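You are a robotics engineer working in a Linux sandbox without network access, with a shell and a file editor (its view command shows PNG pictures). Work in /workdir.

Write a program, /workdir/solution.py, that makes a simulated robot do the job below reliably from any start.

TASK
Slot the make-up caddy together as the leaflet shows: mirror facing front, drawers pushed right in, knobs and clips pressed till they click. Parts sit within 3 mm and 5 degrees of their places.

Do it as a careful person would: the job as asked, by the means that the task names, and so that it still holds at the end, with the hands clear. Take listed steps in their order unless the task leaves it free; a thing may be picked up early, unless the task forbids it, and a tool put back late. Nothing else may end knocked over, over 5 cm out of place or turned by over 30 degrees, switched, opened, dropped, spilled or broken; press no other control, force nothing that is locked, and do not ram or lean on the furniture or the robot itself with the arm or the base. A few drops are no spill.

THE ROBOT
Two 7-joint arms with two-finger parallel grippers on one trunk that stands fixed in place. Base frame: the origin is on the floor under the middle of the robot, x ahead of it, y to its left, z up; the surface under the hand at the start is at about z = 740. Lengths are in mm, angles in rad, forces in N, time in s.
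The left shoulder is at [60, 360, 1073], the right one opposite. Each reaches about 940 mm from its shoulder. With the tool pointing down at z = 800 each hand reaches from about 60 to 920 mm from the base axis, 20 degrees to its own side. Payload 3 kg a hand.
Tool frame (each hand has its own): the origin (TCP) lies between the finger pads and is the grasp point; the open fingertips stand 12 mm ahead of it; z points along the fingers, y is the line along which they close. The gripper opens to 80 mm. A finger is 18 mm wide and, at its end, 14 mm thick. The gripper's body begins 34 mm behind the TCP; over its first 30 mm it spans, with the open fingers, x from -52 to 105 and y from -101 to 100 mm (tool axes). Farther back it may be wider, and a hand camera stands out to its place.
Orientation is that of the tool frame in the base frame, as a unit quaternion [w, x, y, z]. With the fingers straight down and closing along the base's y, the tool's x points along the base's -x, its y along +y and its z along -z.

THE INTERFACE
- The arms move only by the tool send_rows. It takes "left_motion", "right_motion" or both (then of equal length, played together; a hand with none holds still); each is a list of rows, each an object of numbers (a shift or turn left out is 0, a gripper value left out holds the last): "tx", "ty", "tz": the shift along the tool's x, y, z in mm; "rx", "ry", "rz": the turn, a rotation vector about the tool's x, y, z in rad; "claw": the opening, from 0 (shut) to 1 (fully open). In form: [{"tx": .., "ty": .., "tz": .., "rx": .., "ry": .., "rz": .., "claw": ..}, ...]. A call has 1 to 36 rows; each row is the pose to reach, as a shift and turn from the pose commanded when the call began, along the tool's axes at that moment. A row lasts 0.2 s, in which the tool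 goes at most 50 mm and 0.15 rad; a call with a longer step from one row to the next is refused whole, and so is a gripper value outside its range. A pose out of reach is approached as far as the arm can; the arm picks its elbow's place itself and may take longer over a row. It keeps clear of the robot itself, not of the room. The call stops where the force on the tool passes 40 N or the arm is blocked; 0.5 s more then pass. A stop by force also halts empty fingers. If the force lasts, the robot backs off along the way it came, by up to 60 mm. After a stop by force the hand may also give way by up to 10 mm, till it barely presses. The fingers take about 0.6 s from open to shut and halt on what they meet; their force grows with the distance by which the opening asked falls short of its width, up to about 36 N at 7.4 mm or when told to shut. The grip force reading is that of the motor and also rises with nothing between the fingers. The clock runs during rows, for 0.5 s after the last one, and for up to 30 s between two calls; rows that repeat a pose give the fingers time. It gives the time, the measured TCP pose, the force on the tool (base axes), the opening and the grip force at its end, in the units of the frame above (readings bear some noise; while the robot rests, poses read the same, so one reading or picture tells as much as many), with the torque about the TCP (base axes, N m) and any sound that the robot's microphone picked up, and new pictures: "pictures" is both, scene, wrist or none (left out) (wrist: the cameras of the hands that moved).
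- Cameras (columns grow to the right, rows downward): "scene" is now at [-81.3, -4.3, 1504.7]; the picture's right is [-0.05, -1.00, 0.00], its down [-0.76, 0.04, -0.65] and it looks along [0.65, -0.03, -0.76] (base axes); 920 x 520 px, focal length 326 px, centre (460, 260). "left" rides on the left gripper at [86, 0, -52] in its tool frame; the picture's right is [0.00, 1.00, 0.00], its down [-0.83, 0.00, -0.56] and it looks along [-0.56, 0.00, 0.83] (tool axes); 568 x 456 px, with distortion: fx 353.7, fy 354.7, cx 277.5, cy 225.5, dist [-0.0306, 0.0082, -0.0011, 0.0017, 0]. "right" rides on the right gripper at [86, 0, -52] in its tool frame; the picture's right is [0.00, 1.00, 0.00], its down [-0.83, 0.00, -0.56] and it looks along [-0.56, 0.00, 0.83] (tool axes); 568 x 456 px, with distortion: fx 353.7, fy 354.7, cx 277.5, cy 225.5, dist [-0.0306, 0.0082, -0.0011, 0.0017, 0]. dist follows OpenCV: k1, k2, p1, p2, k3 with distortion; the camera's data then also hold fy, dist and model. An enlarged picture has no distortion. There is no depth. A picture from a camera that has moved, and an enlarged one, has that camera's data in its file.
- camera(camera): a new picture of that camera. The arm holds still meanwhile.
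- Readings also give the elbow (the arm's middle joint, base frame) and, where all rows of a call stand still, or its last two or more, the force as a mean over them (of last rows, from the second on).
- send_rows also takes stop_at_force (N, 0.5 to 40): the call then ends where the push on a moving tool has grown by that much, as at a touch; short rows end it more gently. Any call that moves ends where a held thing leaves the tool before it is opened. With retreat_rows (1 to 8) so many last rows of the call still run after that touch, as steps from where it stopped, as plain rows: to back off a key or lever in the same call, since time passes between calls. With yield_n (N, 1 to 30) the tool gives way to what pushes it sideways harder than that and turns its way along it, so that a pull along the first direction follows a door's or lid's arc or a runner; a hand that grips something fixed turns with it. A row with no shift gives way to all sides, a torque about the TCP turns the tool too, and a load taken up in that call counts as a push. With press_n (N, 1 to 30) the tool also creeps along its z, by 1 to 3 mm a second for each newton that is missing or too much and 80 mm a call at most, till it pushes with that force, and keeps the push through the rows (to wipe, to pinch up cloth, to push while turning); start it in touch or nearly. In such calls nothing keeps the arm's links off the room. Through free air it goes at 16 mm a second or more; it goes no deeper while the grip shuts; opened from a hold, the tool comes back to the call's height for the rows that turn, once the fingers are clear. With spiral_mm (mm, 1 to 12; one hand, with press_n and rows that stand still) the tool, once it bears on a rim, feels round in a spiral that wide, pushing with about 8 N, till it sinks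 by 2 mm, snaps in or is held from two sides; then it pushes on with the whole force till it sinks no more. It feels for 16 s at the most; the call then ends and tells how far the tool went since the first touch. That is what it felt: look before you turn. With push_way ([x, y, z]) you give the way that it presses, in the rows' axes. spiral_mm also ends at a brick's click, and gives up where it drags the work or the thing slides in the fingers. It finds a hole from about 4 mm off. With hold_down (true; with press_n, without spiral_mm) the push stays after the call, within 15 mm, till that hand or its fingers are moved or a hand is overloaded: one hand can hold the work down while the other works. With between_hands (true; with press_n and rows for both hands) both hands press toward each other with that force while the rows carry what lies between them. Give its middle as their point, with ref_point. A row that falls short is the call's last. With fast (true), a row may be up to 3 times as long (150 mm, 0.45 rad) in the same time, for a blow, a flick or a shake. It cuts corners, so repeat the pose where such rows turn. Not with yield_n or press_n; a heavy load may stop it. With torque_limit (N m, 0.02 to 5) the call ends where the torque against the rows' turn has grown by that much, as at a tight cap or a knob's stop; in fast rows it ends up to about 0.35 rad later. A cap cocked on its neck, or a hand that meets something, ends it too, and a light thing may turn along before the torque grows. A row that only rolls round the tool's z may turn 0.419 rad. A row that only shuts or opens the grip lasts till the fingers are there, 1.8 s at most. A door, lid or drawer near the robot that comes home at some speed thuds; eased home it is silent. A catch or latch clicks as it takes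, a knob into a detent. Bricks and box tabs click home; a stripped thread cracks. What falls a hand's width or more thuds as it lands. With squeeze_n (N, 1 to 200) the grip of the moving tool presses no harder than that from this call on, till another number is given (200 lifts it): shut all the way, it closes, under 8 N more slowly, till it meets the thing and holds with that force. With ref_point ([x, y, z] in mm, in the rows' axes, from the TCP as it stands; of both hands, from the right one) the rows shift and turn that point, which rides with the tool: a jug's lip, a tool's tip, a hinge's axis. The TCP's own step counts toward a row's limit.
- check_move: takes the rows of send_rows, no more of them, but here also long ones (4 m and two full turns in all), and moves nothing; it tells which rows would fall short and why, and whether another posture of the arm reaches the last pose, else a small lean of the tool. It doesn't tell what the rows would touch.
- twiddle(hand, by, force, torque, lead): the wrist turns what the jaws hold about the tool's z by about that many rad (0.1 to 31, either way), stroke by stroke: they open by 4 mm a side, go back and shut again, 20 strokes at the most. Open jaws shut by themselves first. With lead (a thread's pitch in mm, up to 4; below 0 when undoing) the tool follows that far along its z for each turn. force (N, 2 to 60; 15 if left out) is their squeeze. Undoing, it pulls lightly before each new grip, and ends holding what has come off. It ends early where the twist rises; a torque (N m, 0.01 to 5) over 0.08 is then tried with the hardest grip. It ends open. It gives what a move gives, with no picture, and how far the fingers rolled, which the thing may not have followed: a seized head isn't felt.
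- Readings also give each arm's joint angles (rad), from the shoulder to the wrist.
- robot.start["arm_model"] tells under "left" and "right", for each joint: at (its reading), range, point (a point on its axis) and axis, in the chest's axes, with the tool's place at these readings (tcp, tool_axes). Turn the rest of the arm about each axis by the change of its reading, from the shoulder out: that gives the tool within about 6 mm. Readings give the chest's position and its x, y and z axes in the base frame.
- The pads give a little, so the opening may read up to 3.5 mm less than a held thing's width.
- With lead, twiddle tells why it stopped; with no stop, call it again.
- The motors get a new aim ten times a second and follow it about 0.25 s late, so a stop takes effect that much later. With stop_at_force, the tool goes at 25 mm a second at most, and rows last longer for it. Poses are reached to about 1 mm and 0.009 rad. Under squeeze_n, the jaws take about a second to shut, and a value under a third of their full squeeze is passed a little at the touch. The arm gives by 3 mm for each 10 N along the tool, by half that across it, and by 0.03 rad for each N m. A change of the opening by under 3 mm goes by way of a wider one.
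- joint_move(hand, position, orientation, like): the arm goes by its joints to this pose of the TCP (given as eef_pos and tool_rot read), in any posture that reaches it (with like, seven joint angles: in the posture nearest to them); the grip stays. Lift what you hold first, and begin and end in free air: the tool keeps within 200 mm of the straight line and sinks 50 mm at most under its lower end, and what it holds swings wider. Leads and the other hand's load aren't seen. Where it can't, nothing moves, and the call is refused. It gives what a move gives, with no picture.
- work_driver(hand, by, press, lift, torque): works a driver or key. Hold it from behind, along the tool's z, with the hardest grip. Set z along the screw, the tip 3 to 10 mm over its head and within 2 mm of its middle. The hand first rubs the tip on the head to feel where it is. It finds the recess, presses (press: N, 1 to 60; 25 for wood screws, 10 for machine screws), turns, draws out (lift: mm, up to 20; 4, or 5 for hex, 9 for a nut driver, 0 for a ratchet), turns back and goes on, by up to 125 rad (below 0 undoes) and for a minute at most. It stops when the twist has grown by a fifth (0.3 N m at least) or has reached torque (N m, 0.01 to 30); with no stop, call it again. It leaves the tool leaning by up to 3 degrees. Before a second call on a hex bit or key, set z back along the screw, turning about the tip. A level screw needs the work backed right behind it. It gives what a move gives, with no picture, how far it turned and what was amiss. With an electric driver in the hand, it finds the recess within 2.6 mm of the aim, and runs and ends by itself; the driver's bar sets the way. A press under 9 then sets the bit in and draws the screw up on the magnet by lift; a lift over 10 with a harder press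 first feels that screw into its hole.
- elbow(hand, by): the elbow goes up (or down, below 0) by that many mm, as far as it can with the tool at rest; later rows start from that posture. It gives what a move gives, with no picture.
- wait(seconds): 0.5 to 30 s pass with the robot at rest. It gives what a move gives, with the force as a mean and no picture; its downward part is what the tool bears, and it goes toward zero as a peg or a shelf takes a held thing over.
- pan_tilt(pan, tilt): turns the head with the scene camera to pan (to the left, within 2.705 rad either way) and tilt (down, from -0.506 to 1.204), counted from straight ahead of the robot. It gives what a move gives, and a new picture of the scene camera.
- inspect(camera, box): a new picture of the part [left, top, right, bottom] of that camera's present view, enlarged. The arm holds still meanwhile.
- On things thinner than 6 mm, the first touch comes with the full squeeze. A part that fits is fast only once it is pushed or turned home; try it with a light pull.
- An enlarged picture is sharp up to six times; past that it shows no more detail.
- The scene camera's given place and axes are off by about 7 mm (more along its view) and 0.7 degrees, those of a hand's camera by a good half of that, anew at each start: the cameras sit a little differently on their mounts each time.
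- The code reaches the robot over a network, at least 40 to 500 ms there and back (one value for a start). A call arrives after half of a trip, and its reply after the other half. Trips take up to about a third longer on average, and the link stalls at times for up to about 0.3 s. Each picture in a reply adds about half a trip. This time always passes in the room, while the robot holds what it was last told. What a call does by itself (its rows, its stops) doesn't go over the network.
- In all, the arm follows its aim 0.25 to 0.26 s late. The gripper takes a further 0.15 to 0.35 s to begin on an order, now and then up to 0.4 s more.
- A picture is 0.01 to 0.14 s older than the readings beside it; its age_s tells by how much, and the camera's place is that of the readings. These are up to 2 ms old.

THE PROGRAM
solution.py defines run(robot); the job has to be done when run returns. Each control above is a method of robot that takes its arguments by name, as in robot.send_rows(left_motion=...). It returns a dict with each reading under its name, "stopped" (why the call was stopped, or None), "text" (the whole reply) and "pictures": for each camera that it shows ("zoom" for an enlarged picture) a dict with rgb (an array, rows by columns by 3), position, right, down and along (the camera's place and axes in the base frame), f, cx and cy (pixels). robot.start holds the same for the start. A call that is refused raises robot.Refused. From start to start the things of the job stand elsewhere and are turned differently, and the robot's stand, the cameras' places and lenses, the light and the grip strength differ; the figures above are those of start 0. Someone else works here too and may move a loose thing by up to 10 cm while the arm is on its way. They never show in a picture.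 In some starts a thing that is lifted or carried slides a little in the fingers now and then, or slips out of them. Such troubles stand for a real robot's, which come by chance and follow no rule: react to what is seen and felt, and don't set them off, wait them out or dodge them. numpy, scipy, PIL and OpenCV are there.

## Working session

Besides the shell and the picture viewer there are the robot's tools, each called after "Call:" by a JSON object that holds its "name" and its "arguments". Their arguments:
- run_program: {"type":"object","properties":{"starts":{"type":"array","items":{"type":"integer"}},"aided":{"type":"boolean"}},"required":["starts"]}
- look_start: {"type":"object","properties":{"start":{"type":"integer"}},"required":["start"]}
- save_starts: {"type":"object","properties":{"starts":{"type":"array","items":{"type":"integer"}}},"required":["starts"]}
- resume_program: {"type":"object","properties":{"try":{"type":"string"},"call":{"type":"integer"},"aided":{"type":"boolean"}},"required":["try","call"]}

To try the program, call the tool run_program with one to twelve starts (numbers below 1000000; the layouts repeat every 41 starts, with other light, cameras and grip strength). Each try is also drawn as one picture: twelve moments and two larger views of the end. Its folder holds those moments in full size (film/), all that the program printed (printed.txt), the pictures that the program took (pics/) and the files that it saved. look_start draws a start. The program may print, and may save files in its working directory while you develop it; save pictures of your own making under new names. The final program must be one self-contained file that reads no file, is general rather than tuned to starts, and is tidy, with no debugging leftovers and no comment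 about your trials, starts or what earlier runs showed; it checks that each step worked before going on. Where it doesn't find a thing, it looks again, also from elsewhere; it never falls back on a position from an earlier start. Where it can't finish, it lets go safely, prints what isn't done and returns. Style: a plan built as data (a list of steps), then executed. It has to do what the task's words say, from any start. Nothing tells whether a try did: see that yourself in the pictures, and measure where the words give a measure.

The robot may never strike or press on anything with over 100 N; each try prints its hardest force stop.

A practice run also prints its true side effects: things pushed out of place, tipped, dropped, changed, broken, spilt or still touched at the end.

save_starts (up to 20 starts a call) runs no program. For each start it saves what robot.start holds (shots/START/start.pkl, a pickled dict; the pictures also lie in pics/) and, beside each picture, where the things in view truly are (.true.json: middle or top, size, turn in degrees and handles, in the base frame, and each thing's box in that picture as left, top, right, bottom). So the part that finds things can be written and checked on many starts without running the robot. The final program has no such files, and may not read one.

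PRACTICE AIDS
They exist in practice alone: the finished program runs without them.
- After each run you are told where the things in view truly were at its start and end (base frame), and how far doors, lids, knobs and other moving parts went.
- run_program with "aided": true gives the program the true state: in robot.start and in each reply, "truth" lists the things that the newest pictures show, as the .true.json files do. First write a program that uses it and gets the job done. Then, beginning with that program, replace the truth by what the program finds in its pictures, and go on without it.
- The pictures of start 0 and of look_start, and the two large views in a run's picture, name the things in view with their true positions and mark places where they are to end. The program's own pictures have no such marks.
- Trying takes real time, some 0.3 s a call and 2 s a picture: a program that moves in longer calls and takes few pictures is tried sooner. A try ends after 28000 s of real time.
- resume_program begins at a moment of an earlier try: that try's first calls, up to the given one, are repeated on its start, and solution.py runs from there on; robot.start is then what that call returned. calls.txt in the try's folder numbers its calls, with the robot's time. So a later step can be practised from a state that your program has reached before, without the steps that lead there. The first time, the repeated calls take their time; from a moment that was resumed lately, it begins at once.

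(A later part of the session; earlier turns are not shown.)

Call:
{"name": "run_program", "arguments": {"starts": [24,25,26,27,28,29]}}

```text
start 24: the program ran to its end; ended at 2224 s after 1193 calls; force stops 0; side effects: none; picture: runs/028_start24/film.png
truly, at the start (base frame, mm): caddy base middle [484.0, -63.0, 746.0], turned -152.0 degrees; sloping side wall middle [578.0, 238.0, 792.0], turned -90.0 degrees; left post wall middle [578.0, 151.0, 830.0], turned -90.0 degrees; sloping side wall middle [578.0, 196.0, 792.0], turned -90.0 degrees; right post wall middle [578.0, 115.0, 830.0], turned -90.0 degrees; pocket front middle [701.0, 240.0, 772.0], turned 90.0 degrees; pocket divider middle [746.0, 240.0, 782.0], turned 90.0 degrees; pocket front middle [701.0, 144.0, 772.0], turned -90.0 degrees; pocket divider middle [746.0, 144.0, 782.0], turned -90.0 degrees; arched mirror middle [790.0, 192.0, 783.0], turned -90.0 degrees; long back board middle [793.0, -75.0, 788.0], turned -90.0 degrees; drawer shelf middle [726.0, -290.0, 758.0], turned -90.0 degrees; window board middle [724.0, -427.0, 758.0], turned -90.0 degrees; small drawer middle [531.0, -263.0, 759.0], turned -61.0 degrees; small drawer middle [552.0, -447.0, 759.0], turned -96.0 degrees; brush cup middle [770.0, 382.0, 790.0], turned 16.0 degrees
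truly, at the end (base frame, mm): caddy base middle [489.0, -51.0, 746.0], turned -2.0 degrees; sloping side wall middle [376.0, -48.0, 790.0], turned -2.0 degrees; left post wall middle [443.0, -50.0, 828.0], turned -2.0 degrees; sloping side wall middle [603.0, -55.0, 790.0], turned -2.0 degrees; right post wall middle [535.0, -53.0, 828.0], turned -2.0 degrees; pocket front middle [401.0, -95.0, 770.0], turned 178.0 degrees; pocket divider middle [402.0, -49.0, 780.0], turned 178.0 degrees; pocket front middle [575.0, -100.0, 770.0], turned -1.0 degrees; pocket divider middle [577.0, -54.0, 780.0], turned -1.0 degrees; arched mirror middle [489.0, -31.0, 901.0], turned -2.0 degrees; long back board middle [491.0, -4.0, 794.0], turned -2.0 degrees; drawer shelf middle [489.0, -54.0, 798.0], turned -2.0 degrees; window board middle [489.0, -59.0, 843.0], turned -2.0 degrees; small drawer middle [489.0, -58.0, 771.0], turned -2.0 degrees; small drawer middle [489.0, -57.0, 820.0], turned -2.0 degrees; brush cup middle [410.0, -26.0, 802.0], turned 178.0 degrees
right post wall: 0.6 mm and 0.1 degrees from its place
left post wall: 0.6 mm and 0.4 degrees from its place
right side wall: 0.4 mm and 0.3 degrees from its place
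left side wall: 0.8 mm and 0.3 degrees from its place
back board: 2.0 mm and 0.7 degrees from its place
right pocket front: 0.9 mm and 0.9 degrees from its place
left pocket front: 0.4 mm and 0.7 degrees from its place
right divider: 1.9 mm and 0.3 degrees from its place
left divider: 0.6 mm and 0.3 degrees from its place
shelf: 0.7 mm and 0.4 degrees from its place
window board: 1.1 mm and 0.1 degrees from its place
lower drawer: 0.6 mm and 0.2 degrees from its place
upper drawer: 0.2 mm and 1.1 degrees from its place
lower knob: 0.6 mm and 0.6 degrees from its place
upper knob: 0.9 mm and 0.5 degrees from its place
mirror: 1.0 mm and 0.1 degrees from its place
right clip: 0.8 mm and 0.4 degrees from its place
left clip: 1.0 mm and 1.0 degrees from its place
cup: there is no room to grip the cup.
cup: there is no room to grip the cup.
cup: there is no room to grip the cup.
cup: there is no room to grip the cup.
cup: there is no room to grip the cup.
cup: there is no room to grip the cup.
cup: there is no room to grip the cup.
cup: there is no room to grip the cup.
cup: there is no room to grip the cup.
cup: there is no room to grip the cup.
cup: there is no room to grip the cup.
cup: there is no room to grip the cup.
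cup: there is no room to grip the cup.
cup: there is no room to grip the cup.
Not done: cup; look it over.

start 25: the program ran to its end; ended at 1780 s after 925 calls; force stops 0; side effects: none; picture: runs/028_start25/film.png
truly, at the start (base frame, mm): caddy base middle [485.0, -141.0, 746.0], turned 33.0 degrees; sloping side wall middle [578.0, 138.0, 792.0], turned -90.0 degrees; left post wall middle [578.0, 52.0, 830.0], turned -90.0 degrees; sloping side wall middle [578.0, 96.0, 792.0], turned -90.0 degrees; right post wall middle [578.0, 15.0, 830.0], turned -90.0 degrees; pocket front middle [701.0, 140.0, 772.0], turned 90.0 degrees; pocket divider middle [746.0, 140.0, 782.0], turned 90.0 degrees; pocket front middle [701.0, 44.0, 772.0], turned -90.0 degrees; pocket divider middle [746.0, 44.0, 782.0], turned -90.0 degrees; arched mirror middle [790.0, 92.0, 783.0], turned -90.0 degrees; long back board middle [793.0, -175.0, 788.0], turned -90.0 degrees; drawer shelf middle [726.0, -390.0, 758.0], turned -90.0 degrees; window board middle [726.0, -527.0, 758.0], turned -85.0 degrees; small drawer middle [484.0, -355.0, 759.0], turned -84.0 degrees; small drawer middle [537.0, -509.0, 759.0], turned -79.0 degrees; brush cup middle [401.0, 205.0, 790.0], turned -113.0 degrees
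truly, at the end (base frame, mm): caddy base middle [488.0, -82.0, 746.0], turned 0.0 degrees; sloping side wall middle [375.0, -82.0, 790.0], turned 0.0 degrees; left post wall middle [442.0, -82.0, 828.0], turned 0.0 degrees; sloping side wall middle [602.0, -81.0, 790.0], turned 0.0 degrees; right post wall middle [534.0, -81.0, 828.0], turned 0.0 degrees; pocket front middle [401.0, -128.0, 770.0], turned 180.0 degrees; pocket divider middle [401.0, -82.0, 780.0], turned 180.0 degrees; pocket front middle [576.0, -128.0, 770.0], turned 0.0 degrees; pocket divider middle [576.0, -82.0, 780.0], turned 0.0 degrees; arched mirror middle [488.0, -62.0, 901.0], turned 0.0 degrees; long back board middle [488.0, -35.0, 794.0], turned 0.0 degrees; window board middle [488.0, -89.0, 843.0], turned 0.0 degrees; small drawer middle [489.0, -87.0, 820.0], turned 0.0 degrees; small drawer middle [488.0, -88.0, 771.0], turned 0.0 degrees; brush cup middle [407.0, -58.0, 802.0], turned -180.0 degrees; drawer knob middle [488.0, -144.0, 771.0], turned -180.0 degrees
right post wall: 0.4 mm and 0.1 degrees from its place
left post wall: 0.5 mm and 0.1 degrees from its place
right side wall: 0.1 mm and 0.3 degrees from its place
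left side wall: 0.4 mm and 0.3 degrees from its place
back board: 0.3 mm and 0.1 degrees from its place
right pocket front: 0.6 mm and 0.8 degrees from its place
left pocket front: 0.2 mm and 0.2 degrees from its place
right divider: 0.4 mm and 0.3 degrees from its place
left divider: 0.3 mm and 0.3 degrees from its place
shelf: 0.5 mm and 0.3 degrees from its place
window board: 0.6 mm and 0.3 degrees from its place
lower drawer: 1.0 mm and 0.2 degrees from its place
upper drawer: 0.5 mm and 0.7 degrees from its place
lower knob: 0.6 mm and 0.7 degrees from its place
upper knob: 1.2 mm and 0.5 degrees from its place
mirror: 0.6 mm and 0.3 degrees from its place
right clip: 0.7 mm and 1.2 degrees from its place
left clip: 1.3 mm and 0.4 degrees from its place
cup: 1.0 mm and 0.5 degrees from its place
The caddy is assembled.

start 26: the program ran to its end; ended at 3355 s after 1973 calls; force stops 0; side effects: none; picture: runs/028_start26/film.png
truly, at the start (base frame, mm): caddy base middle [516.0, -21.0, 746.0], turned -153.0 degrees; sloping side wall middle [578.0, 238.0, 792.0], turned -90.0 degrees; left post wall middle [578.0, 152.0, 830.0], turned -90.0 degrees; sloping side wall middle [578.0, 196.0, 792.0], turned -90.0 degrees; right post wall middle [578.0, 115.0, 830.0], turned -90.0 degrees; pocket front middle [701.0, 240.0, 772.0], turned 90.0 degrees; pocket divider middle [746.0, 240.0, 782.0], turned 90.0 degrees; pocket front middle [701.0, 144.0, 772.0], turned -90.0 degrees; pocket divider middle [746.0, 144.0, 782.0], turned -90.0 degrees; arched mirror middle [790.0, 192.0, 783.0], turned -90.0 degrees; long back board middle [793.0, -75.0, 788.0], turned -90.0 degrees; drawer shelf middle [726.0, -290.0, 758.0], turned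 -90.0 degrees; window board middle [724.0, -427.0, 758.0], turned -90.0 degrees; small drawer middle [593.0, -310.0, 759.0], turned -90.0 degrees; small drawer middle [597.0, -437.0, 759.0], turned -92.0 degrees; brush cup middle [427.0, 288.0, 790.0], turned 81.0 degrees
truly, at the end (base frame, mm): caddy base middle [488.0, -58.0, 746.0], turned 0.0 degrees; sloping side wall middle [375.0, -58.0, 790.0], turned 0.0 degrees; left post wall middle [442.0, -58.0, 828.0], turned 0.0 degrees; sloping side wall middle [602.0, -58.0, 790.0], turned 0.0 degrees; right post wall middle [534.0, -58.0, 828.0], turned 0.0 degrees; pocket front middle [400.0, -104.0, 770.0], turned 180.0 degrees; pocket divider middle [401.0, -58.0, 780.0], turned 180.0 degrees; pocket front middle [576.0, -104.0, 770.0], turned 0.0 degrees; pocket divider middle [576.0, -58.0, 780.0], turned 0.0 degrees; arched mirror middle [489.0, -38.0, 901.0], turned 0.0 degrees; long back board middle [488.0, -11.0, 794.0], turned -180.0 degrees; window board middle [488.0, -65.0, 843.0], turned 0.0 degrees; small drawer middle [488.0, -64.0, 771.0], turned 0.0 degrees; small drawer middle [488.0, -64.0, 820.0], turned 0.0 degrees; brush cup middle [427.0, 288.0, 790.0], turned 81.0 degrees; drawer knob middle [488.0, -120.0, 820.0], turned 180.0 degrees
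right post wall: 0.8 mm and 0.1 degrees from its place
left post wall: 0.4 mm and 0.1 degrees from its place
right side wall: 0.4 mm and 0.4 degrees from its place
left side wall: 0.6 mm and 0.2 degrees from its place
back board: 0.7 mm and 0.1 degrees from its place
right pocket front: 0.3 mm and 0.4 degrees from its place
left pocket front: 0.7 mm and 0.6 degrees from its place
right divider: 0.5 mm and 0.2 degrees from its place
left divider: 0.4 mm and 0.1 degrees from its place
shelf: 0.6 mm and 0.4 degrees from its place
window board: 0.8 mm and 0.2 degrees from its place
lower drawer: 0.8 mm and 0.1 degrees from its place
upper drawer: 0.6 mm and 1.0 degrees from its place
lower knob: 0.7 mm and 0.5 degrees from its place
upper knob: 0.2 mm and 0.5 degrees from its place
mirror: 0.6 mm and 0.5 degrees from its place
right clip: 0.8 mm and 1.4 degrees from its place
left clip: the left clip does not go in.
left clip: the left clip does not go in.
left clip: the left clip does not go in.
left clip: the left clip does not go in.
left clip: the left clip does not go in.
left clip: the left clip does not go in.
left clip: the left clip does not go in.
left clip: the left clip does not go in.
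left clip: the left clip does not go in.
left clip: the left clip does not go in.
left clip: the left clip does not go in.
left clip: the left clip could not be gripped.
left clip: the left clip does not go in.
left clip: the left clip does not go in.
Not done: left clip; cup; look it over.

start 27: the program ran to its end; ended at 2176 s after 1159 calls; force stops 0; side effects: none; picture: runs/028_start27/film.png
truly, at the start (base frame, mm): caddy base middle [452.0, -87.0, 746.0], turned 51.0 degrees; sloping side wall middle [578.0, 238.0, 792.0], turned -90.0 degrees; left post wall middle [578.0, 151.0, 830.0], turned -90.0 degrees; sloping side wall middle [578.0, 196.0, 792.0], turned -90.0 degrees; right post wall middle [578.0, 115.0, 830.0], turned -90.0 degrees; pocket front middle [701.0, 240.0, 772.0], turned 90.0 degrees; pocket divider middle [746.0, 240.0, 782.0], turned 90.0 degrees; pocket front middle [701.0, 144.0, 772.0], turned -90.0 degrees; pocket divider middle [746.0, 144.0, 782.0], turned -90.0 degrees; arched mirror middle [790.0, 192.0, 783.0], turned -90.0 degrees; long back board middle [793.0, -75.0, 788.0], turned -90.0 degrees; drawer shelf middle [726.0, -290.0, 758.0], turned -90.0 degrees; window board middle [730.0, -414.0, 758.0], turned -91.0 degrees; small drawer middle [499.0, -299.0, 759.0], turned -72.0 degrees; small drawer middle [538.0, -442.0, 759.0], turned -82.0 degrees; brush cup middle [594.0, 350.0, 790.0], turned -91.0 degrees
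truly, at the end (base frame, mm): caddy base middle [486.0, -51.0, 746.0], turned 2.0 degrees; sloping side wall middle [373.0, -54.0, 790.0], turned 1.0 degrees; left post wall middle [440.0, -52.0, 828.0], turned 1.0 degrees; sloping side wall middle [600.0, -48.0, 790.0], turned 1.0 degrees; right post wall middle [533.0, -50.0, 828.0], turned 2.0 degrees; pocket front middle [400.0, -99.0, 770.0], turned -178.0 degrees; pocket divider middle [399.0, -53.0, 780.0], turned -178.0 degrees; pocket front middle [575.0, -95.0, 770.0], turned 2.0 degrees; pocket divider middle [574.0, -49.0, 780.0], turned 2.0 degrees; arched mirror middle [486.0, -31.0, 901.0], turned 1.0 degrees; long back board middle [485.0, -4.0, 794.0], turned 1.0 degrees; drawer shelf middle [486.0, -55.0, 798.0], turned 1.0 degrees; window board middle [487.0, -58.0, 843.0], turned 2.0 degrees; small drawer middle [486.0, -57.0, 771.0], turned 2.0 degrees; small drawer middle [487.0, -57.0, 820.0], turned 1.0 degrees; brush cup middle [406.0, -30.0, 802.0], turned 1.0 degrees
right post wall: 0.3 mm and 0.1 degrees from its place
clear the site: the left clip slipped out of the fingers.
left post wall: 0.4 mm and 0.2 degrees from its place
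right side wall: 0.2 mm and 0.2 degrees from its place
left side wall: 0.8 mm and 0.2 degrees from its place
back board: 0.4 mm and 0.2 degrees from its place
right pocket front: 0.5 mm and 0.5 degrees from its place
left pocket front: 0.6 mm and 0.4 degrees from its place
right divider: the right divider slipped out of the fingers.
right divider: 0.4 mm and 0.2 degrees from its place
left divider: 0.5 mm and 0.2 degrees from its place
shelf: 0.9 mm and 0.1 degrees from its place
window board: 0.4 mm and 0.3 degrees from its place
lower drawer: 0.7 mm and 0.4 degrees from its place
upper drawer: 2.1 mm and 0.7 degrees from its place
lower knob: 1.2 mm and 0.6 degrees from its place
upper knob: 0.4 mm and 0.7 degrees from its place
mirror: 1.1 mm and 0.3 degrees from its place
right clip: 0.4 mm and 1.0 degrees from its place
left clip: 0.4 mm and 0.6 degrees from its place
cup: 0.4 mm and 0.5 degrees from its place
upper drawer: 0.8 mm and 0.2 degrees from its place
The caddy is assembled.

start 28: the program ran to its end; ended at 2069 s after 1021 calls; force stops 0; side effects: none; picture: runs/028_start28/film.png
truly, at the start (base frame, mm): caddy base middle [480.0, -156.0, 746.0], turned -93.0 degrees; sloping side wall middle [578.0, 138.0, 792.0], turned -90.0 degrees; left post wall middle [578.0, 52.0, 830.0], turned -90.0 degrees; sloping side wall middle [578.0, 96.0, 792.0], turned -90.0 degrees; right post wall middle [578.0, 15.0, 830.0], turned -90.0 degrees; pocket front middle [701.0, 140.0, 772.0], turned 90.0 degrees; pocket divider middle [746.0, 140.0, 782.0], turned 90.0 degrees; pocket front middle [701.0, 44.0, 772.0], turned -90.0 degrees; pocket divider middle [746.0, 44.0, 782.0], turned -90.0 degrees; arched mirror middle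 [790.0, 92.0, 783.0], turned -90.0 degrees; long back board middle [793.0, -175.0, 788.0], turned -90.0 degrees; drawer shelf middle [726.0, -390.0, 758.0], turned -90.0 degrees; window board middle [726.0, -526.0, 758.0], turned -91.0 degrees; small drawer middle [495.0, -383.0, 759.0], turned -96.0 degrees; small drawer middle [507.0, -531.0, 759.0], turned -117.0 degrees; brush cup middle [625.0, 275.0, 790.0], turned 144.0 degrees
truly, at the end (base frame, mm): caddy base middle [490.0, -84.0, 746.0], turned 0.0 degrees; sloping side wall middle [376.0, -83.0, 790.0], turned 0.0 degrees; left post wall middle [444.0, -84.0, 828.0], turned 0.0 degrees; sloping side wall middle [603.0, -85.0, 790.0], turned 0.0 degrees; right post wall middle [535.0, -84.0, 828.0], turned 0.0 degrees; pocket front middle [402.0, -129.0, 770.0], turned 179.0 degrees; pocket divider middle [402.0, -84.0, 780.0], turned 180.0 degrees; pocket front middle [577.0, -131.0, 770.0], turned 0.0 degrees; pocket divider middle [577.0, -85.0, 780.0], turned 0.0 degrees; arched mirror middle [490.0, -64.0, 901.0], turned 0.0 degrees; long back board middle [490.0, -37.0, 794.0], turned 180.0 degrees; window board middle [490.0, -92.0, 843.0], turned 0.0 degrees; small drawer middle [490.0, -90.0, 771.0], turned 0.0 degrees; small drawer middle [490.0, -90.0, 820.0], turned 0.0 degrees; brush cup middle [409.0, -59.0, 802.0], turned -1.0 degrees; drawer knob middle [489.0, -145.0, 820.0], turned 180.0 degrees
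right post wall: 0.4 mm and 0.2 degrees from its place
left post wall: 0.5 mm and 0.1 degrees from its place
right side wall: 0.4 mm and 0.3 degrees from its place
left side wall: 0.3 mm and 0.3 degrees from its place
back board: 0.1 mm and 0.3 degrees from its place
right pocket front: 1.0 mm and 0.7 degrees from its place
left pocket front: 0.5 mm and 0.9 degrees from its place
right divider: 0.6 mm and 0.6 degrees from its place
left divider: 1.1 mm and 0.3 degrees from its place
shelf: 0.7 mm and 0.1 degrees from its place
window board: 0.3 mm and 0.3 degrees from its place
lower drawer: 0.8 mm and 0.2 degrees from its place
upper drawer: 1.4 mm and 0.6 degrees from its place
lower knob: 0.9 mm and 0.7 degrees from its place
upper knob: 0.5 mm and 0.6 degrees from its place
mirror: 0.8 mm and 0.6 degrees from its place
right clip: 0.6 mm and 1.4 degrees from its place
left clip: 0.8 mm and 1.6 degrees from its place
cup: 0.2 mm and 1.4 degrees from its place
The caddy is assembled.

start 29: the program ran to its end; ended at 1758 s after 976 calls; force stops 0; side effects: none; picture: runs/028_start29/film.png
truly, at the start (base frame, mm): caddy base middle [454.0, -130.0, 746.0], turned -2.0 degrees; sloping side wall middle [578.0, 138.0, 792.0], turned -90.0 degrees; left post wall middle [578.0, 52.0, 830.0], turned -90.0 degrees; sloping side wall middle [578.0, 96.0, 792.0], turned -90.0 degrees; right post wall middle [578.0, 15.0, 830.0], turned -90.0 degrees; pocket front middle [701.0, 140.0, 772.0], turned 90.0 degrees; pocket divider middle [746.0, 140.0, 782.0], turned 90.0 degrees; pocket front middle [701.0, 44.0, 772.0], turned -90.0 degrees; pocket divider middle [746.0, 44.0, 782.0], turned -90.0 degrees; arched mirror middle [790.0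, 92.0, 783.0], turned -90.0 degrees; long back board middle [793.0, -175.0, 788.0], turned -90.0 degrees; drawer shelf middle [726.0, -390.0, 758.0], turned -90.0 degrees; window board middle [726.0, -528.0, 758.0], turned -87.0 degrees; small drawer middle [494.0, -287.0, 759.0], turned -83.0 degrees; small drawer middle [539.0, -487.0, 759.0], turned -116.0 degrees; brush cup middle [546.0, 217.0, 790.0], turned 3.0 degrees
truly, at the end (base frame, mm): caddy base middle [486.0, -80.0, 746.0], turned 0.0 degrees; sloping side wall middle [373.0, -79.0, 790.0], turned -1.0 degrees; left post wall middle [440.0, -79.0, 828.0], turned 0.0 degrees; sloping side wall middle [600.0, -80.0, 790.0], turned 0.0 degrees; right post wall middle [532.0, -80.0, 828.0], turned 0.0 degrees; pocket front middle [399.0, -125.0, 770.0], turned 179.0 degrees; pocket divider middle [399.0, -79.0, 780.0], turned 179.0 degrees; pocket front middle [574.0, -126.0, 770.0], turned 0.0 degrees; pocket divider middle [574.0, -80.0, 780.0], turned 0.0 degrees; arched mirror middle [486.0, -60.0, 901.0], turned 0.0 degrees; long back board middle [487.0, -33.0, 794.0], turned 0.0 degrees; window board middle [486.0, -87.0, 843.0], turned 0.0 degrees; small drawer middle [487.0, -86.0, 771.0], turned 0.0 degrees; small drawer middle [486.0, -85.0, 820.0], turned 0.0 degrees; brush cup middle [406.0, -55.0, 802.0], turned 179.0 degrees; drawer knob middle [486.0, -141.0, 820.0], turned 0.0 degrees
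right post wall: 0.5 mm and 0.1 degrees from its place
left post wall: 0.6 mm and 0.2 degrees from its place
right side wall: 0.4 mm and 0.2 degrees from its place
left side wall: 0.2 mm and 0.3 degrees from its place
back board: 0.9 mm and 0.3 degrees from its place
right pocket front: 0.4 mm and 0.9 degrees from its place
left pocket front: 0.6 mm and 0.8 degrees from its place
right divider: 0.5 mm and 0.3 degrees from its place
left divider: 0.2 mm and 0.3 degrees from its place
shelf: 0.1 mm and 0.2 degrees from its place
window board: 1.2 mm and 0.2 degrees from its place
lower drawer: 0.7 mm and 0.4 degrees from its place
upper drawer: 1.2 mm and 1.0 degrees from its place
lower knob: 0.8 mm and 0.6 degrees from its place
upper knob: 1.0 mm and 0.5 degrees from its place
mirror: 0.7 mm and 0.1 degrees from its place
right clip: 1.0 mm and 1.7 degrees from its place
left clip: 0.7 mm and 1.2 degrees from its place
cup: 0.8 mm and 1.3 degrees from its place
The caddy is assembled.
```

View /workdir/runs/028_start26/film.png

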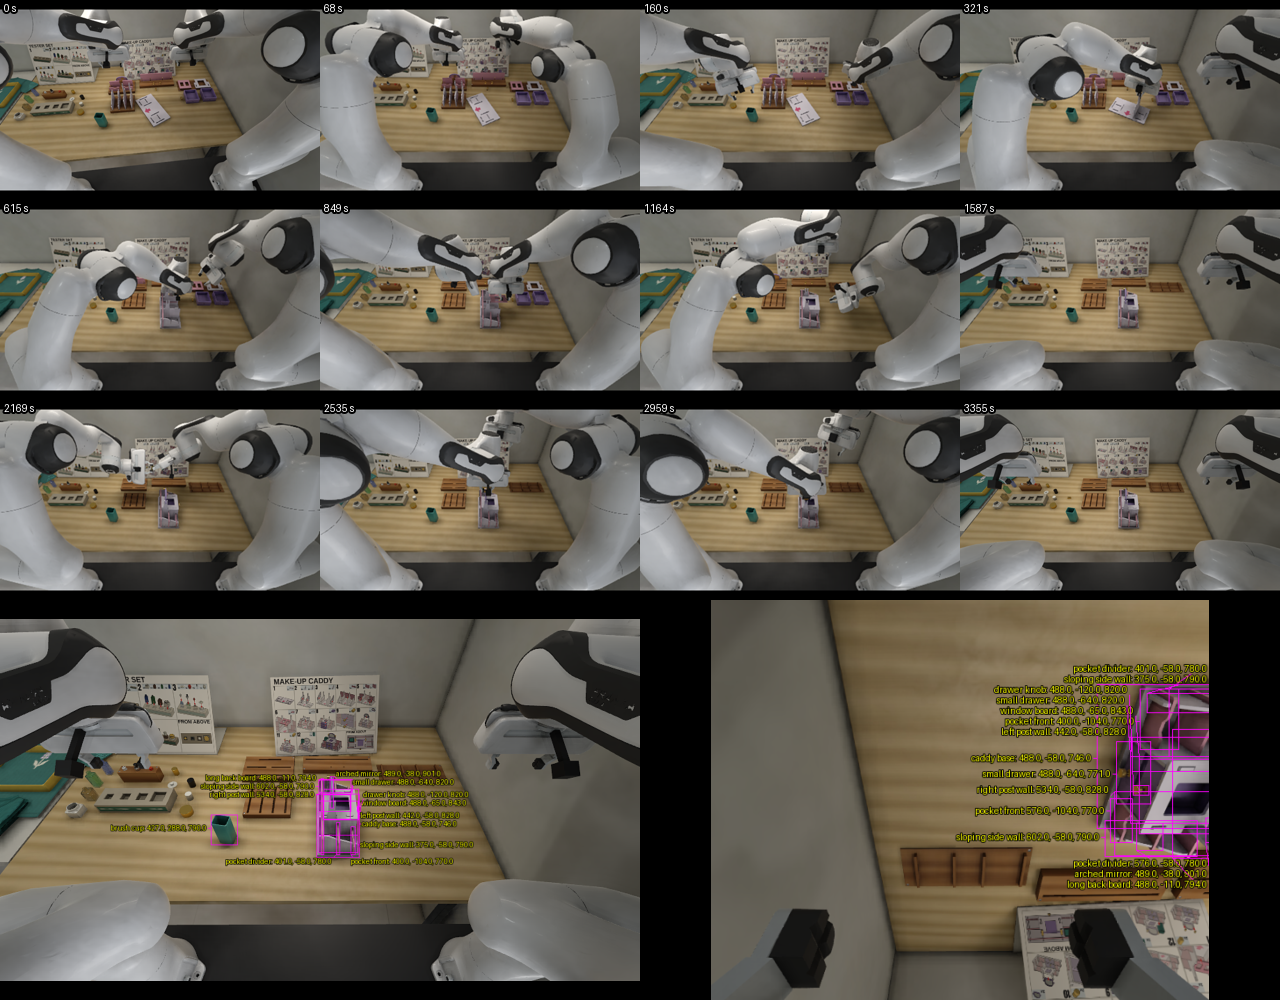

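```bash
cd /workdir; ls runs/028_start26 runs/028_start26/film; ls runs/028_start26/pics | wc -l; ls runs/028_start26/pics | tail -5; sed -n 860,960p runs/028_start26/calls.txt | cut -c1-200
```

```text
runs/028_start26:
calls.txt
film
film.png
pics
printed.txt
solution.py

runs/028_start26/film:
00_0s.png
01_68s.png
02_160s.png
03_321s.png
04_615s.png
05_849s.png
06_1164s.png
07_1587s.png
08_2169s.png
09_2535s.png
10_2959s.png
11_3355s.png
830
976_zoom.png
991_zoom.json
991_zoom.png
992_zoom.json
992_zoom.png
860 1515.3 s send_rows
861 1518.1 s joint_move
862 1520.4 s joint_move
863 1522.0 s send_rows
864 1522.2 s inspect
865 1522.4 s inspect
866 1522.6 s inspect
867 1526.2 s send_rows
868 1526.3 s inspect
869 1526.5 s inspect
870 1526.7 s inspect
871 1530.8 s send_rows
872 1533.0 s send_rows
873 1534.5 s send_rows
874 1536.0 s joint_move
875 1536.1 s inspect
876 1536.3 s inspect
877 1536.6 s inspect
878 1538.7 s send_rows
879 1539.7 s send_rows
880 1540.7 s send_rows
881 1541.8 s send_rows
882 1544.6 s send_rows
883 1547.0 s send_rows
884 1548.4 s send_rows
885 1549.0 s inspect
886 1549.2 s inspect
887 1549.4 s inspect
888 1551.6 s send_rows
889 1554.4 s send_rows
890 1556.5 s send_rows
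891 1557.9 s send_rows
892 1560.3 s send_rows
893 1562.4 s send_rows
894 1564.4 s send_rows
895 1566.9 s joint_move
896 1570.0 s joint_move
897 1572.3 s joint_move
898 1574.5 s joint_move
899 1576.6 s send_rows
900 1579.2 s joint_move
901 1581.2 s joint_move
902 1584.7 s send_rows
903 1584.8 s inspect
904 1587.4 s joint_move
905 1591.0 s joint_move
906 1593.0 s joint_move
907 1595.0 s joint_move
908 1596.9 s joint_move
909 1598.2 s send_rows
910 1598.3 s inspect
911 1598.5 s inspect
912 1600.1 s send_rows
913 1601.7 s send_rows
914 1603.8 s send_rows
915 1605.0 s send_rows
916 1606.2 s send_rows
917 1608.0 s send_rows
918 1609.5 s send_rows
919 1611.7 s joint_move
920 1613.8 s joint_move
921 1617.3 s joint_move
922 1619.0 s send_rows
923 1621.7 s joint_move
924 1623.6 s joint_move
925 1624.8 s send_rows
926 1625.0 s inspect
927 1625.2 s inspect
928 1626.8 s send_rows
929 1628.6 s send_rows
930 1630.6 s send_rows
931 1631.8 s send_rows
932 1633.1 s send_rows
933 1634.9 s send_rows
934 1636.3 s send_rows
935 1638.1 s send_rows
936 1640.1 s joint_move
937 1642.1 s joint_move
938 1643.8 s joint_move
939 1645.5 s send_rows
940 1647.9 s joint_move
941 1649.5 s send_rows
942 1649.6 s inspect
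943 1649.8 s inspect
944 1650.1 s inspect
945 1655.6 s send_rows
946 1655.8 s inspect
947 1656.0 s inspect
948 1656.2 s inspect
949 1658.4 s send_rows
950 1659.4 s send_rows
951 1660.5 s send_rows
952 1661.5 s send_rows
953 1664.4 s send_rows
954 1666.5 s send_rows
955 1667.9 s send_rows
956 1668.4 s inspect
957 1668.6 s inspect
958 1668.8 s inspect
959 1670.6 s send_rows
960 1671.6 s send_rows
```

```bash
cd /workdir; python - <<'E'
import cv2, numpy as np, glob
ns=[864,865,866,868,869,870,875,876,877,885,886,887]
ims=[]
for n in ns:
    f=glob.glob(f'runs/028_start26/pics/{n}_*.png') or glob.glob(f'runs/028_start26/pics/{n:03d}_*.png')
    im=cv2.imread(f[0])[::-1,::-1].copy(); cv2.putText(im,str(n),(5,25),0,.8,(0,255,255),2); ims.append(im)
cv2.imwrite('pics/c26.png',np.vstack([np.hstack(ims[k:k+3]) for k in range(0,12,3)]))
E
```

```text
Traceback (most recent call last):
  File "<stdin>", line 6, in <module>
IndexError: list index out of range
```

View /workdir/pics/c26.png

```text
The path /workdir/pics/c26.png does not exist. Please provide a valid path.
```

```bash
cd /workdir; ls runs/028_start26/pics | grep png | sort -n | tr '\n' ' ' | cut -c1-6000 | sed 's/_zoom.png//g'; grep -n inspect runs/028_start26/calls.txt | head -20
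```

```text
000_left.png 000_right.png 000_scene.png 008_scene.png 009 010 011 015 017 020 023 027 029 033 038 040 043 046 048 052 055 058 061 067 071 076 082 085 089 091 095 097 102 105 107 111 113 116 118 123 126 130 133 136 139 143 145 149 151 153 157 161 169 181 182 184 185 198 199 207 225 228 241 242 245 246 255 256 260 276 277 279 280 292 293 299 312 313 315 316 325 326 330 346 347 349 350 361 362 367 382 383 385 386 399 400 405 418 419 421 422 434 435 443 456 457 459 460 471 472 477 493 494 496 497 511 512 516 530 531 545 546 559 560 566 576 577 580 581 593 594 599 616 619 623 628 640 641 644 645 655 656 667 668 674 686 687 689 690 702 703 716 717 723 736 737 738 740 741 742 766 767 768 776 790 791 792 794 795 796 820 821 822 825 837 838 840 841 852 853 858 870 871 872 875 876 877 887 888 889 893 906 907 928 929 930 932 933 934 939 940 941 949 950 951 967 975 976 991 992 1007 1008 1009 1011 1012 1013 1021 1022 1023 1033 1034 1035 1054 1063 1064 1079 1080 1098 1099 1100 1102 1103 1104 1111 1112 1113 1121 1122 1123 1143 1151 1152 1169 1170 1189 1190 1191 1193 1194 1195 1205 1206 1207 1215 1216 1217 1236 1243 1244 1262 1263 1280 1281 1282 1284 1285 1286 1294 1295 1296 1304 1305 1306 1324 1331 1332 1347 1348 1364 1365 1366 1368 1369 1370 1378 1379 1380 1388 1389 1390 1410 1418 1419 1436 1437 1454 1455 1456 1458 1459 1460 1466 1467 1468 1476 1477 1478 1498 1505 1506 1520 1521 1536 1537 1538 1540 1541 1542 1549 1550 1551 1558 1559 1560 1580 1589 1590 1606 1607 1623 1624 1625 1627 1628 1629 1634 1635 1636 1644 1645 1646 1666 1675 1676 1697 1698 1716 1717 1718 1720 1721 1722 1731 1732 1733 1741 1742 1743 1762 1769 1770 1784 1785 1803 1804 1805 1807 1808 1809 1814 1815 1816 1825 1826 1827 1846 1853 1854 1866 1873 1874 1889 1890 1907 1908 1909 1912 1913 1914 1922 1923 1924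 1933 1934 1935 1954 1961 1962 1978 1979 1995 1996 1997 1999 2000 2001 2009 2010 2011 2020 2021 2022 2041 2044 2048 
8:8 11.3 s inspect
9:9 12.5 s inspect
10:10 12.8 s inspect
13:13 17.9 s inspect
15:15 20.6 s inspect
17:17 23.2 s inspect
20:20 26.6 s inspect
23:23 30.6 s inspect
25:25 32.8 s inspect
28:28 36.5 s inspect
32:32 43.0 s inspect
34:34 45.7 s inspect
36:36 48.2 s inspect
38:38 51.4 s inspect
40:40 53.5 s inspect
43:43 57.0 s inspect
46:46 62.0 s inspect
48:48 64.3 s inspect
50:50 68.0 s inspect
55:55 77.7 s inspect
```

```bash
cd /workdir; cat > dev/sheet.py <<'E'
import cv2, numpy as np, glob, sys
run=sys.argv[1]; ns=[int(a) for a in sys.argv[2:]]
ims=[]
for n in ns:
    f=glob.glob(f'runs/{run}/pics/{n:03d}_*.png')
    im=cv2.resize(cv2.imread(f[0])[::-1,::-1].copy(),(568,456)); cv2.putText(im,str(n),(5,25),0,.8,(0,255,255),2); ims.append(im)
while len(ims)%3: ims.append(ims[0]*0)
cv2.imwrite('pics/sheet.png',np.vstack([np.hstack(ims[k:k+3]) for k in range(0,len(ims),3)]))
E
python dev/sheet.py 028_start26 906 928 930 932 933 934 939 940 941 949 950 951
```

```text
(no output)
```

View /workdir/pics/sheet.png

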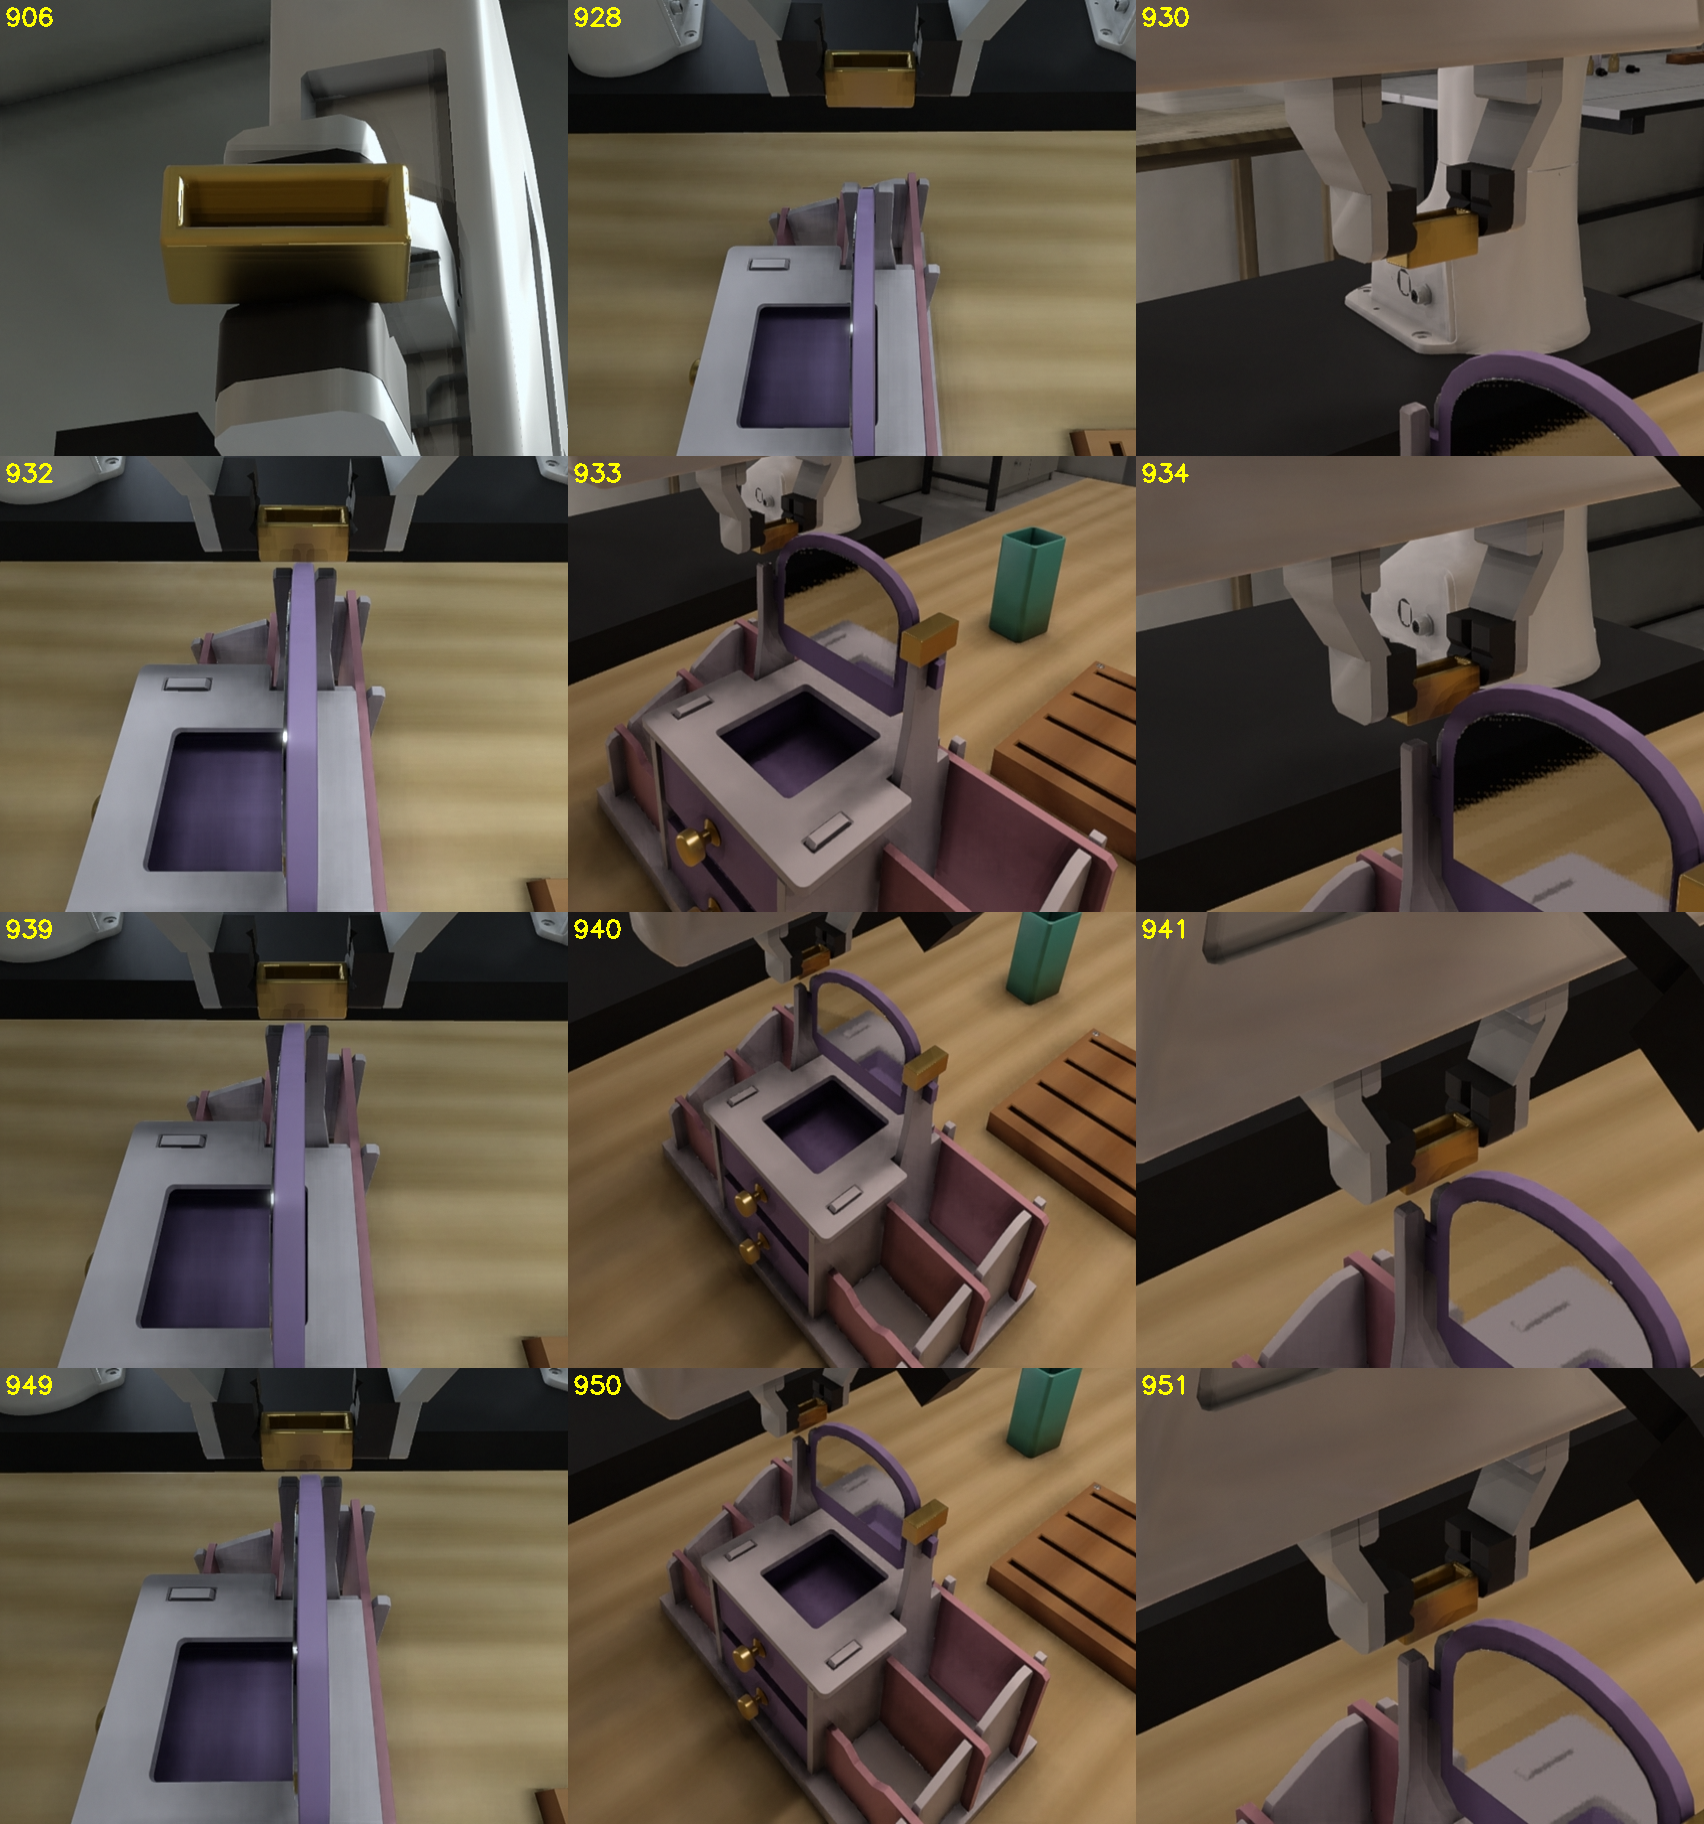

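```bash
cd /workdir; python dev/sheet.py 028_start26 111 113 116 118 123 126 130 133 136 139 143 145 149 151 153 157 161 893; python - <<'E'
import cv2
im=cv2.imread('/workdir/pics/sheet.png'); cv2.imwrite('/workdir/pics/sheet.png',cv2.resize(im,None,fx=.6,fy=.6,interpolation=cv2.INTER_AREA))
E
```

```text
(no output)
```

View /workdir/pics/sheet.png

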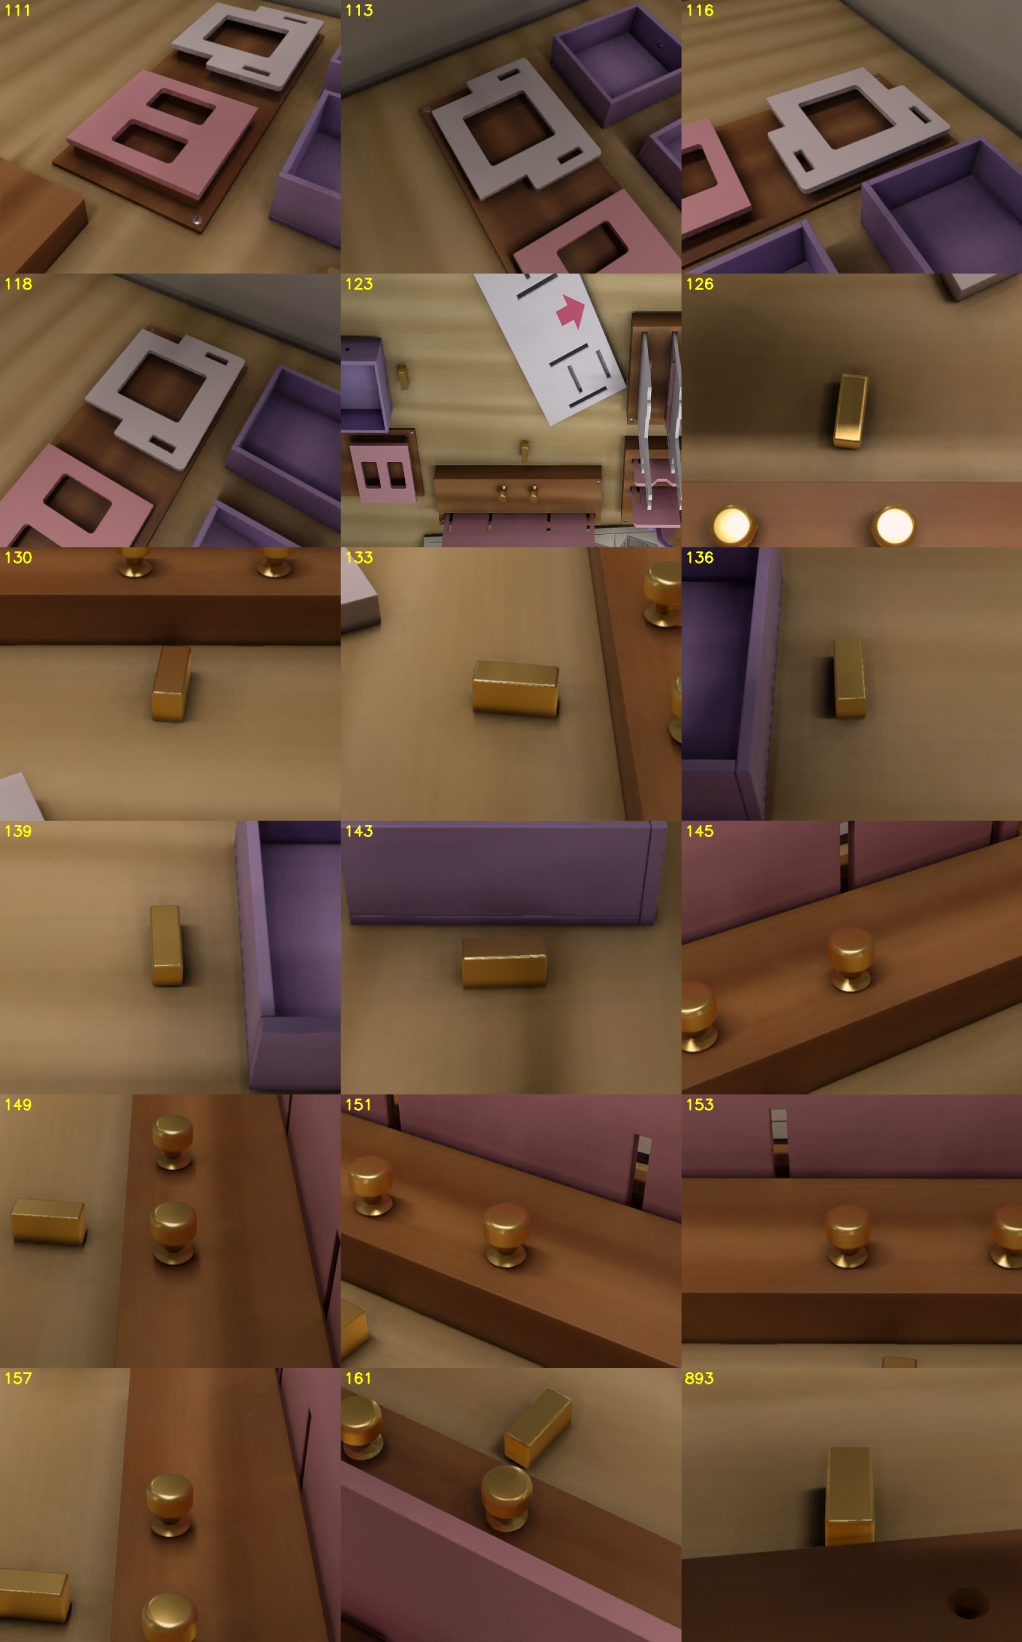

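```bash
cd /workdir; for k in "clip" "drawer" "mirror" "cup" "base"; do echo "== $k"; grep -h "  mark .*$k" runs/02[0-7]*/log.txt | sed 's/\[.*//' | awk '{print $NF}' | sort -n | awk '{b=int($1*20); h[b]++} END {for(i=0;i<60;i++) if(h[i]) printf "%.2f:%d ", i/20, h[i]; print ""}'; done; ls dev; cat dev/replay.py | head -60; df -h /workdir | tail -1; ls runs | wc -l
```

```text
== clip
0.00:91 0.05:98 0.10:30 0.15:20 0.20:25 0.25:14 0.30:15 0.35:13 0.40:6 0.45:6 0.50:5 0.55:1 0.60:1 0.65:2 0.70:1 0.75:2 
== drawer
0.00:72 0.05:21 0.20:1 0.25:1 0.30:1 0.35:2 0.40:2 0.45:1 0.55:5 0.60:3 0.65:1 0.70:3 0.75:4 0.80:4 0.85:4 0.90:2 1.00:3 1.10:1 1.15:2 
== mirror
0.00:1 0.25:1 0.30:1 0.40:1 0.45:3 0.50:6 0.55:12 0.60:17 0.65:6 0.70:2 
== cup
0.70:1 1.05:1 1.15:6 1.20:6 1.25:13 1.30:17 1.35:16 1.40:18 1.45:17 1.50:16 1.55:12 1.60:17 1.65:10 1.70:10 1.75:2 1.80:1 
== base
0.00:51 0.05:5 0.15:3 0.35:1 0.60:2 0.65:1 0.70:7 0.75:12 0.80:10 
base.py
basepos.py
build.py
cal1.py
cal2.py
col.py
crop.py
dry.py
ex1.py
ex2.py
ex3.py
ex4.py
ex5.py
ex6.py
ex7.py
h_err.py
h_ik.py
h_wall.py
lev.py
lib.py
meas.py
mont.py
replay.py
sheet.py
show.sh
sub.py
t1.py
t10.py
t11.py
t12.py
t13.py
t14.py
t15.py
t16.py
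t17.py
t18.py
t19.py
t19b.py
t2.py
t3.py
t4.py
t5.py
t6.py
t7.py
t8.py
t9.py
wrap.py
"""dry run from a saved state: python dev/replay.py RUN STEP [N]"""
import sys
RUN,K=sys.argv[1],int(sys.argv[2]); N=int(sys.argv[3]) if len(sys.argv)>3 and sys.argv[3][0]!='-' else 1
sys.argv=[a for a in sys.argv if a[0]=='-']; sys.argv.insert(0,'x')
exec(open('/workdir/dev/dry.py').read())
st=load(glob.glob(f'/workdir/runs/{RUN}*/state{K:02d}.pkl')[0]); n=int(glob.glob(f'/workdir/runs/{RUN}*')[0].split('start')[1])
begin(n%41%30)
B.things={nm:Body(nm,eval(s),l) for nm,s,l,p in st['things']}
for nm,s,l,p in st['things']: B[nm].parent=B.things.get(p)
set_racks(B,st['racks'])
_j=Hand.jump
def jump(h,pose,q):
    P=h.arm.forward(np.linspace(h.joints,q,20))[0][:,:3,3]
    builtins.print('      jump',h.name,h.pose[:3,3],h.joints,'->',pose[:3,3],pose[:3,2],q,'low',P[:,2].min().round()); _j(h,pose,q)
Hand.jump=jump
for label,action,*args in PLAN[K:K+N]:
    R.label=label; builtins.print(label); action(B,*args)
/dev/vda        252G  6.6G   75G   9% /
82
```

```bash
cd /workdir; ls runs/028_start24/pics | grep png | sort -n | tail -62 | tr '\n' ' ' | sed 's/_zoom.png//g'
```

```text
980 981 982 988 998 999 1001 1002 1015 1016 1026 1030 1033 1034 1044 1048 1050 1051 1062 1066 1068 1069 1081 1085 1087 1088 1099 1103 1105 1106 1117 1121 1123 1124 1137 1141 1143 1144 1155 1159 1161 1162 1173 1177 1179 1180 1193 1197 1199 1200 1212 1216 1218 1219 1231 1235 1238 1239 1251 1255 1257 1258 
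```

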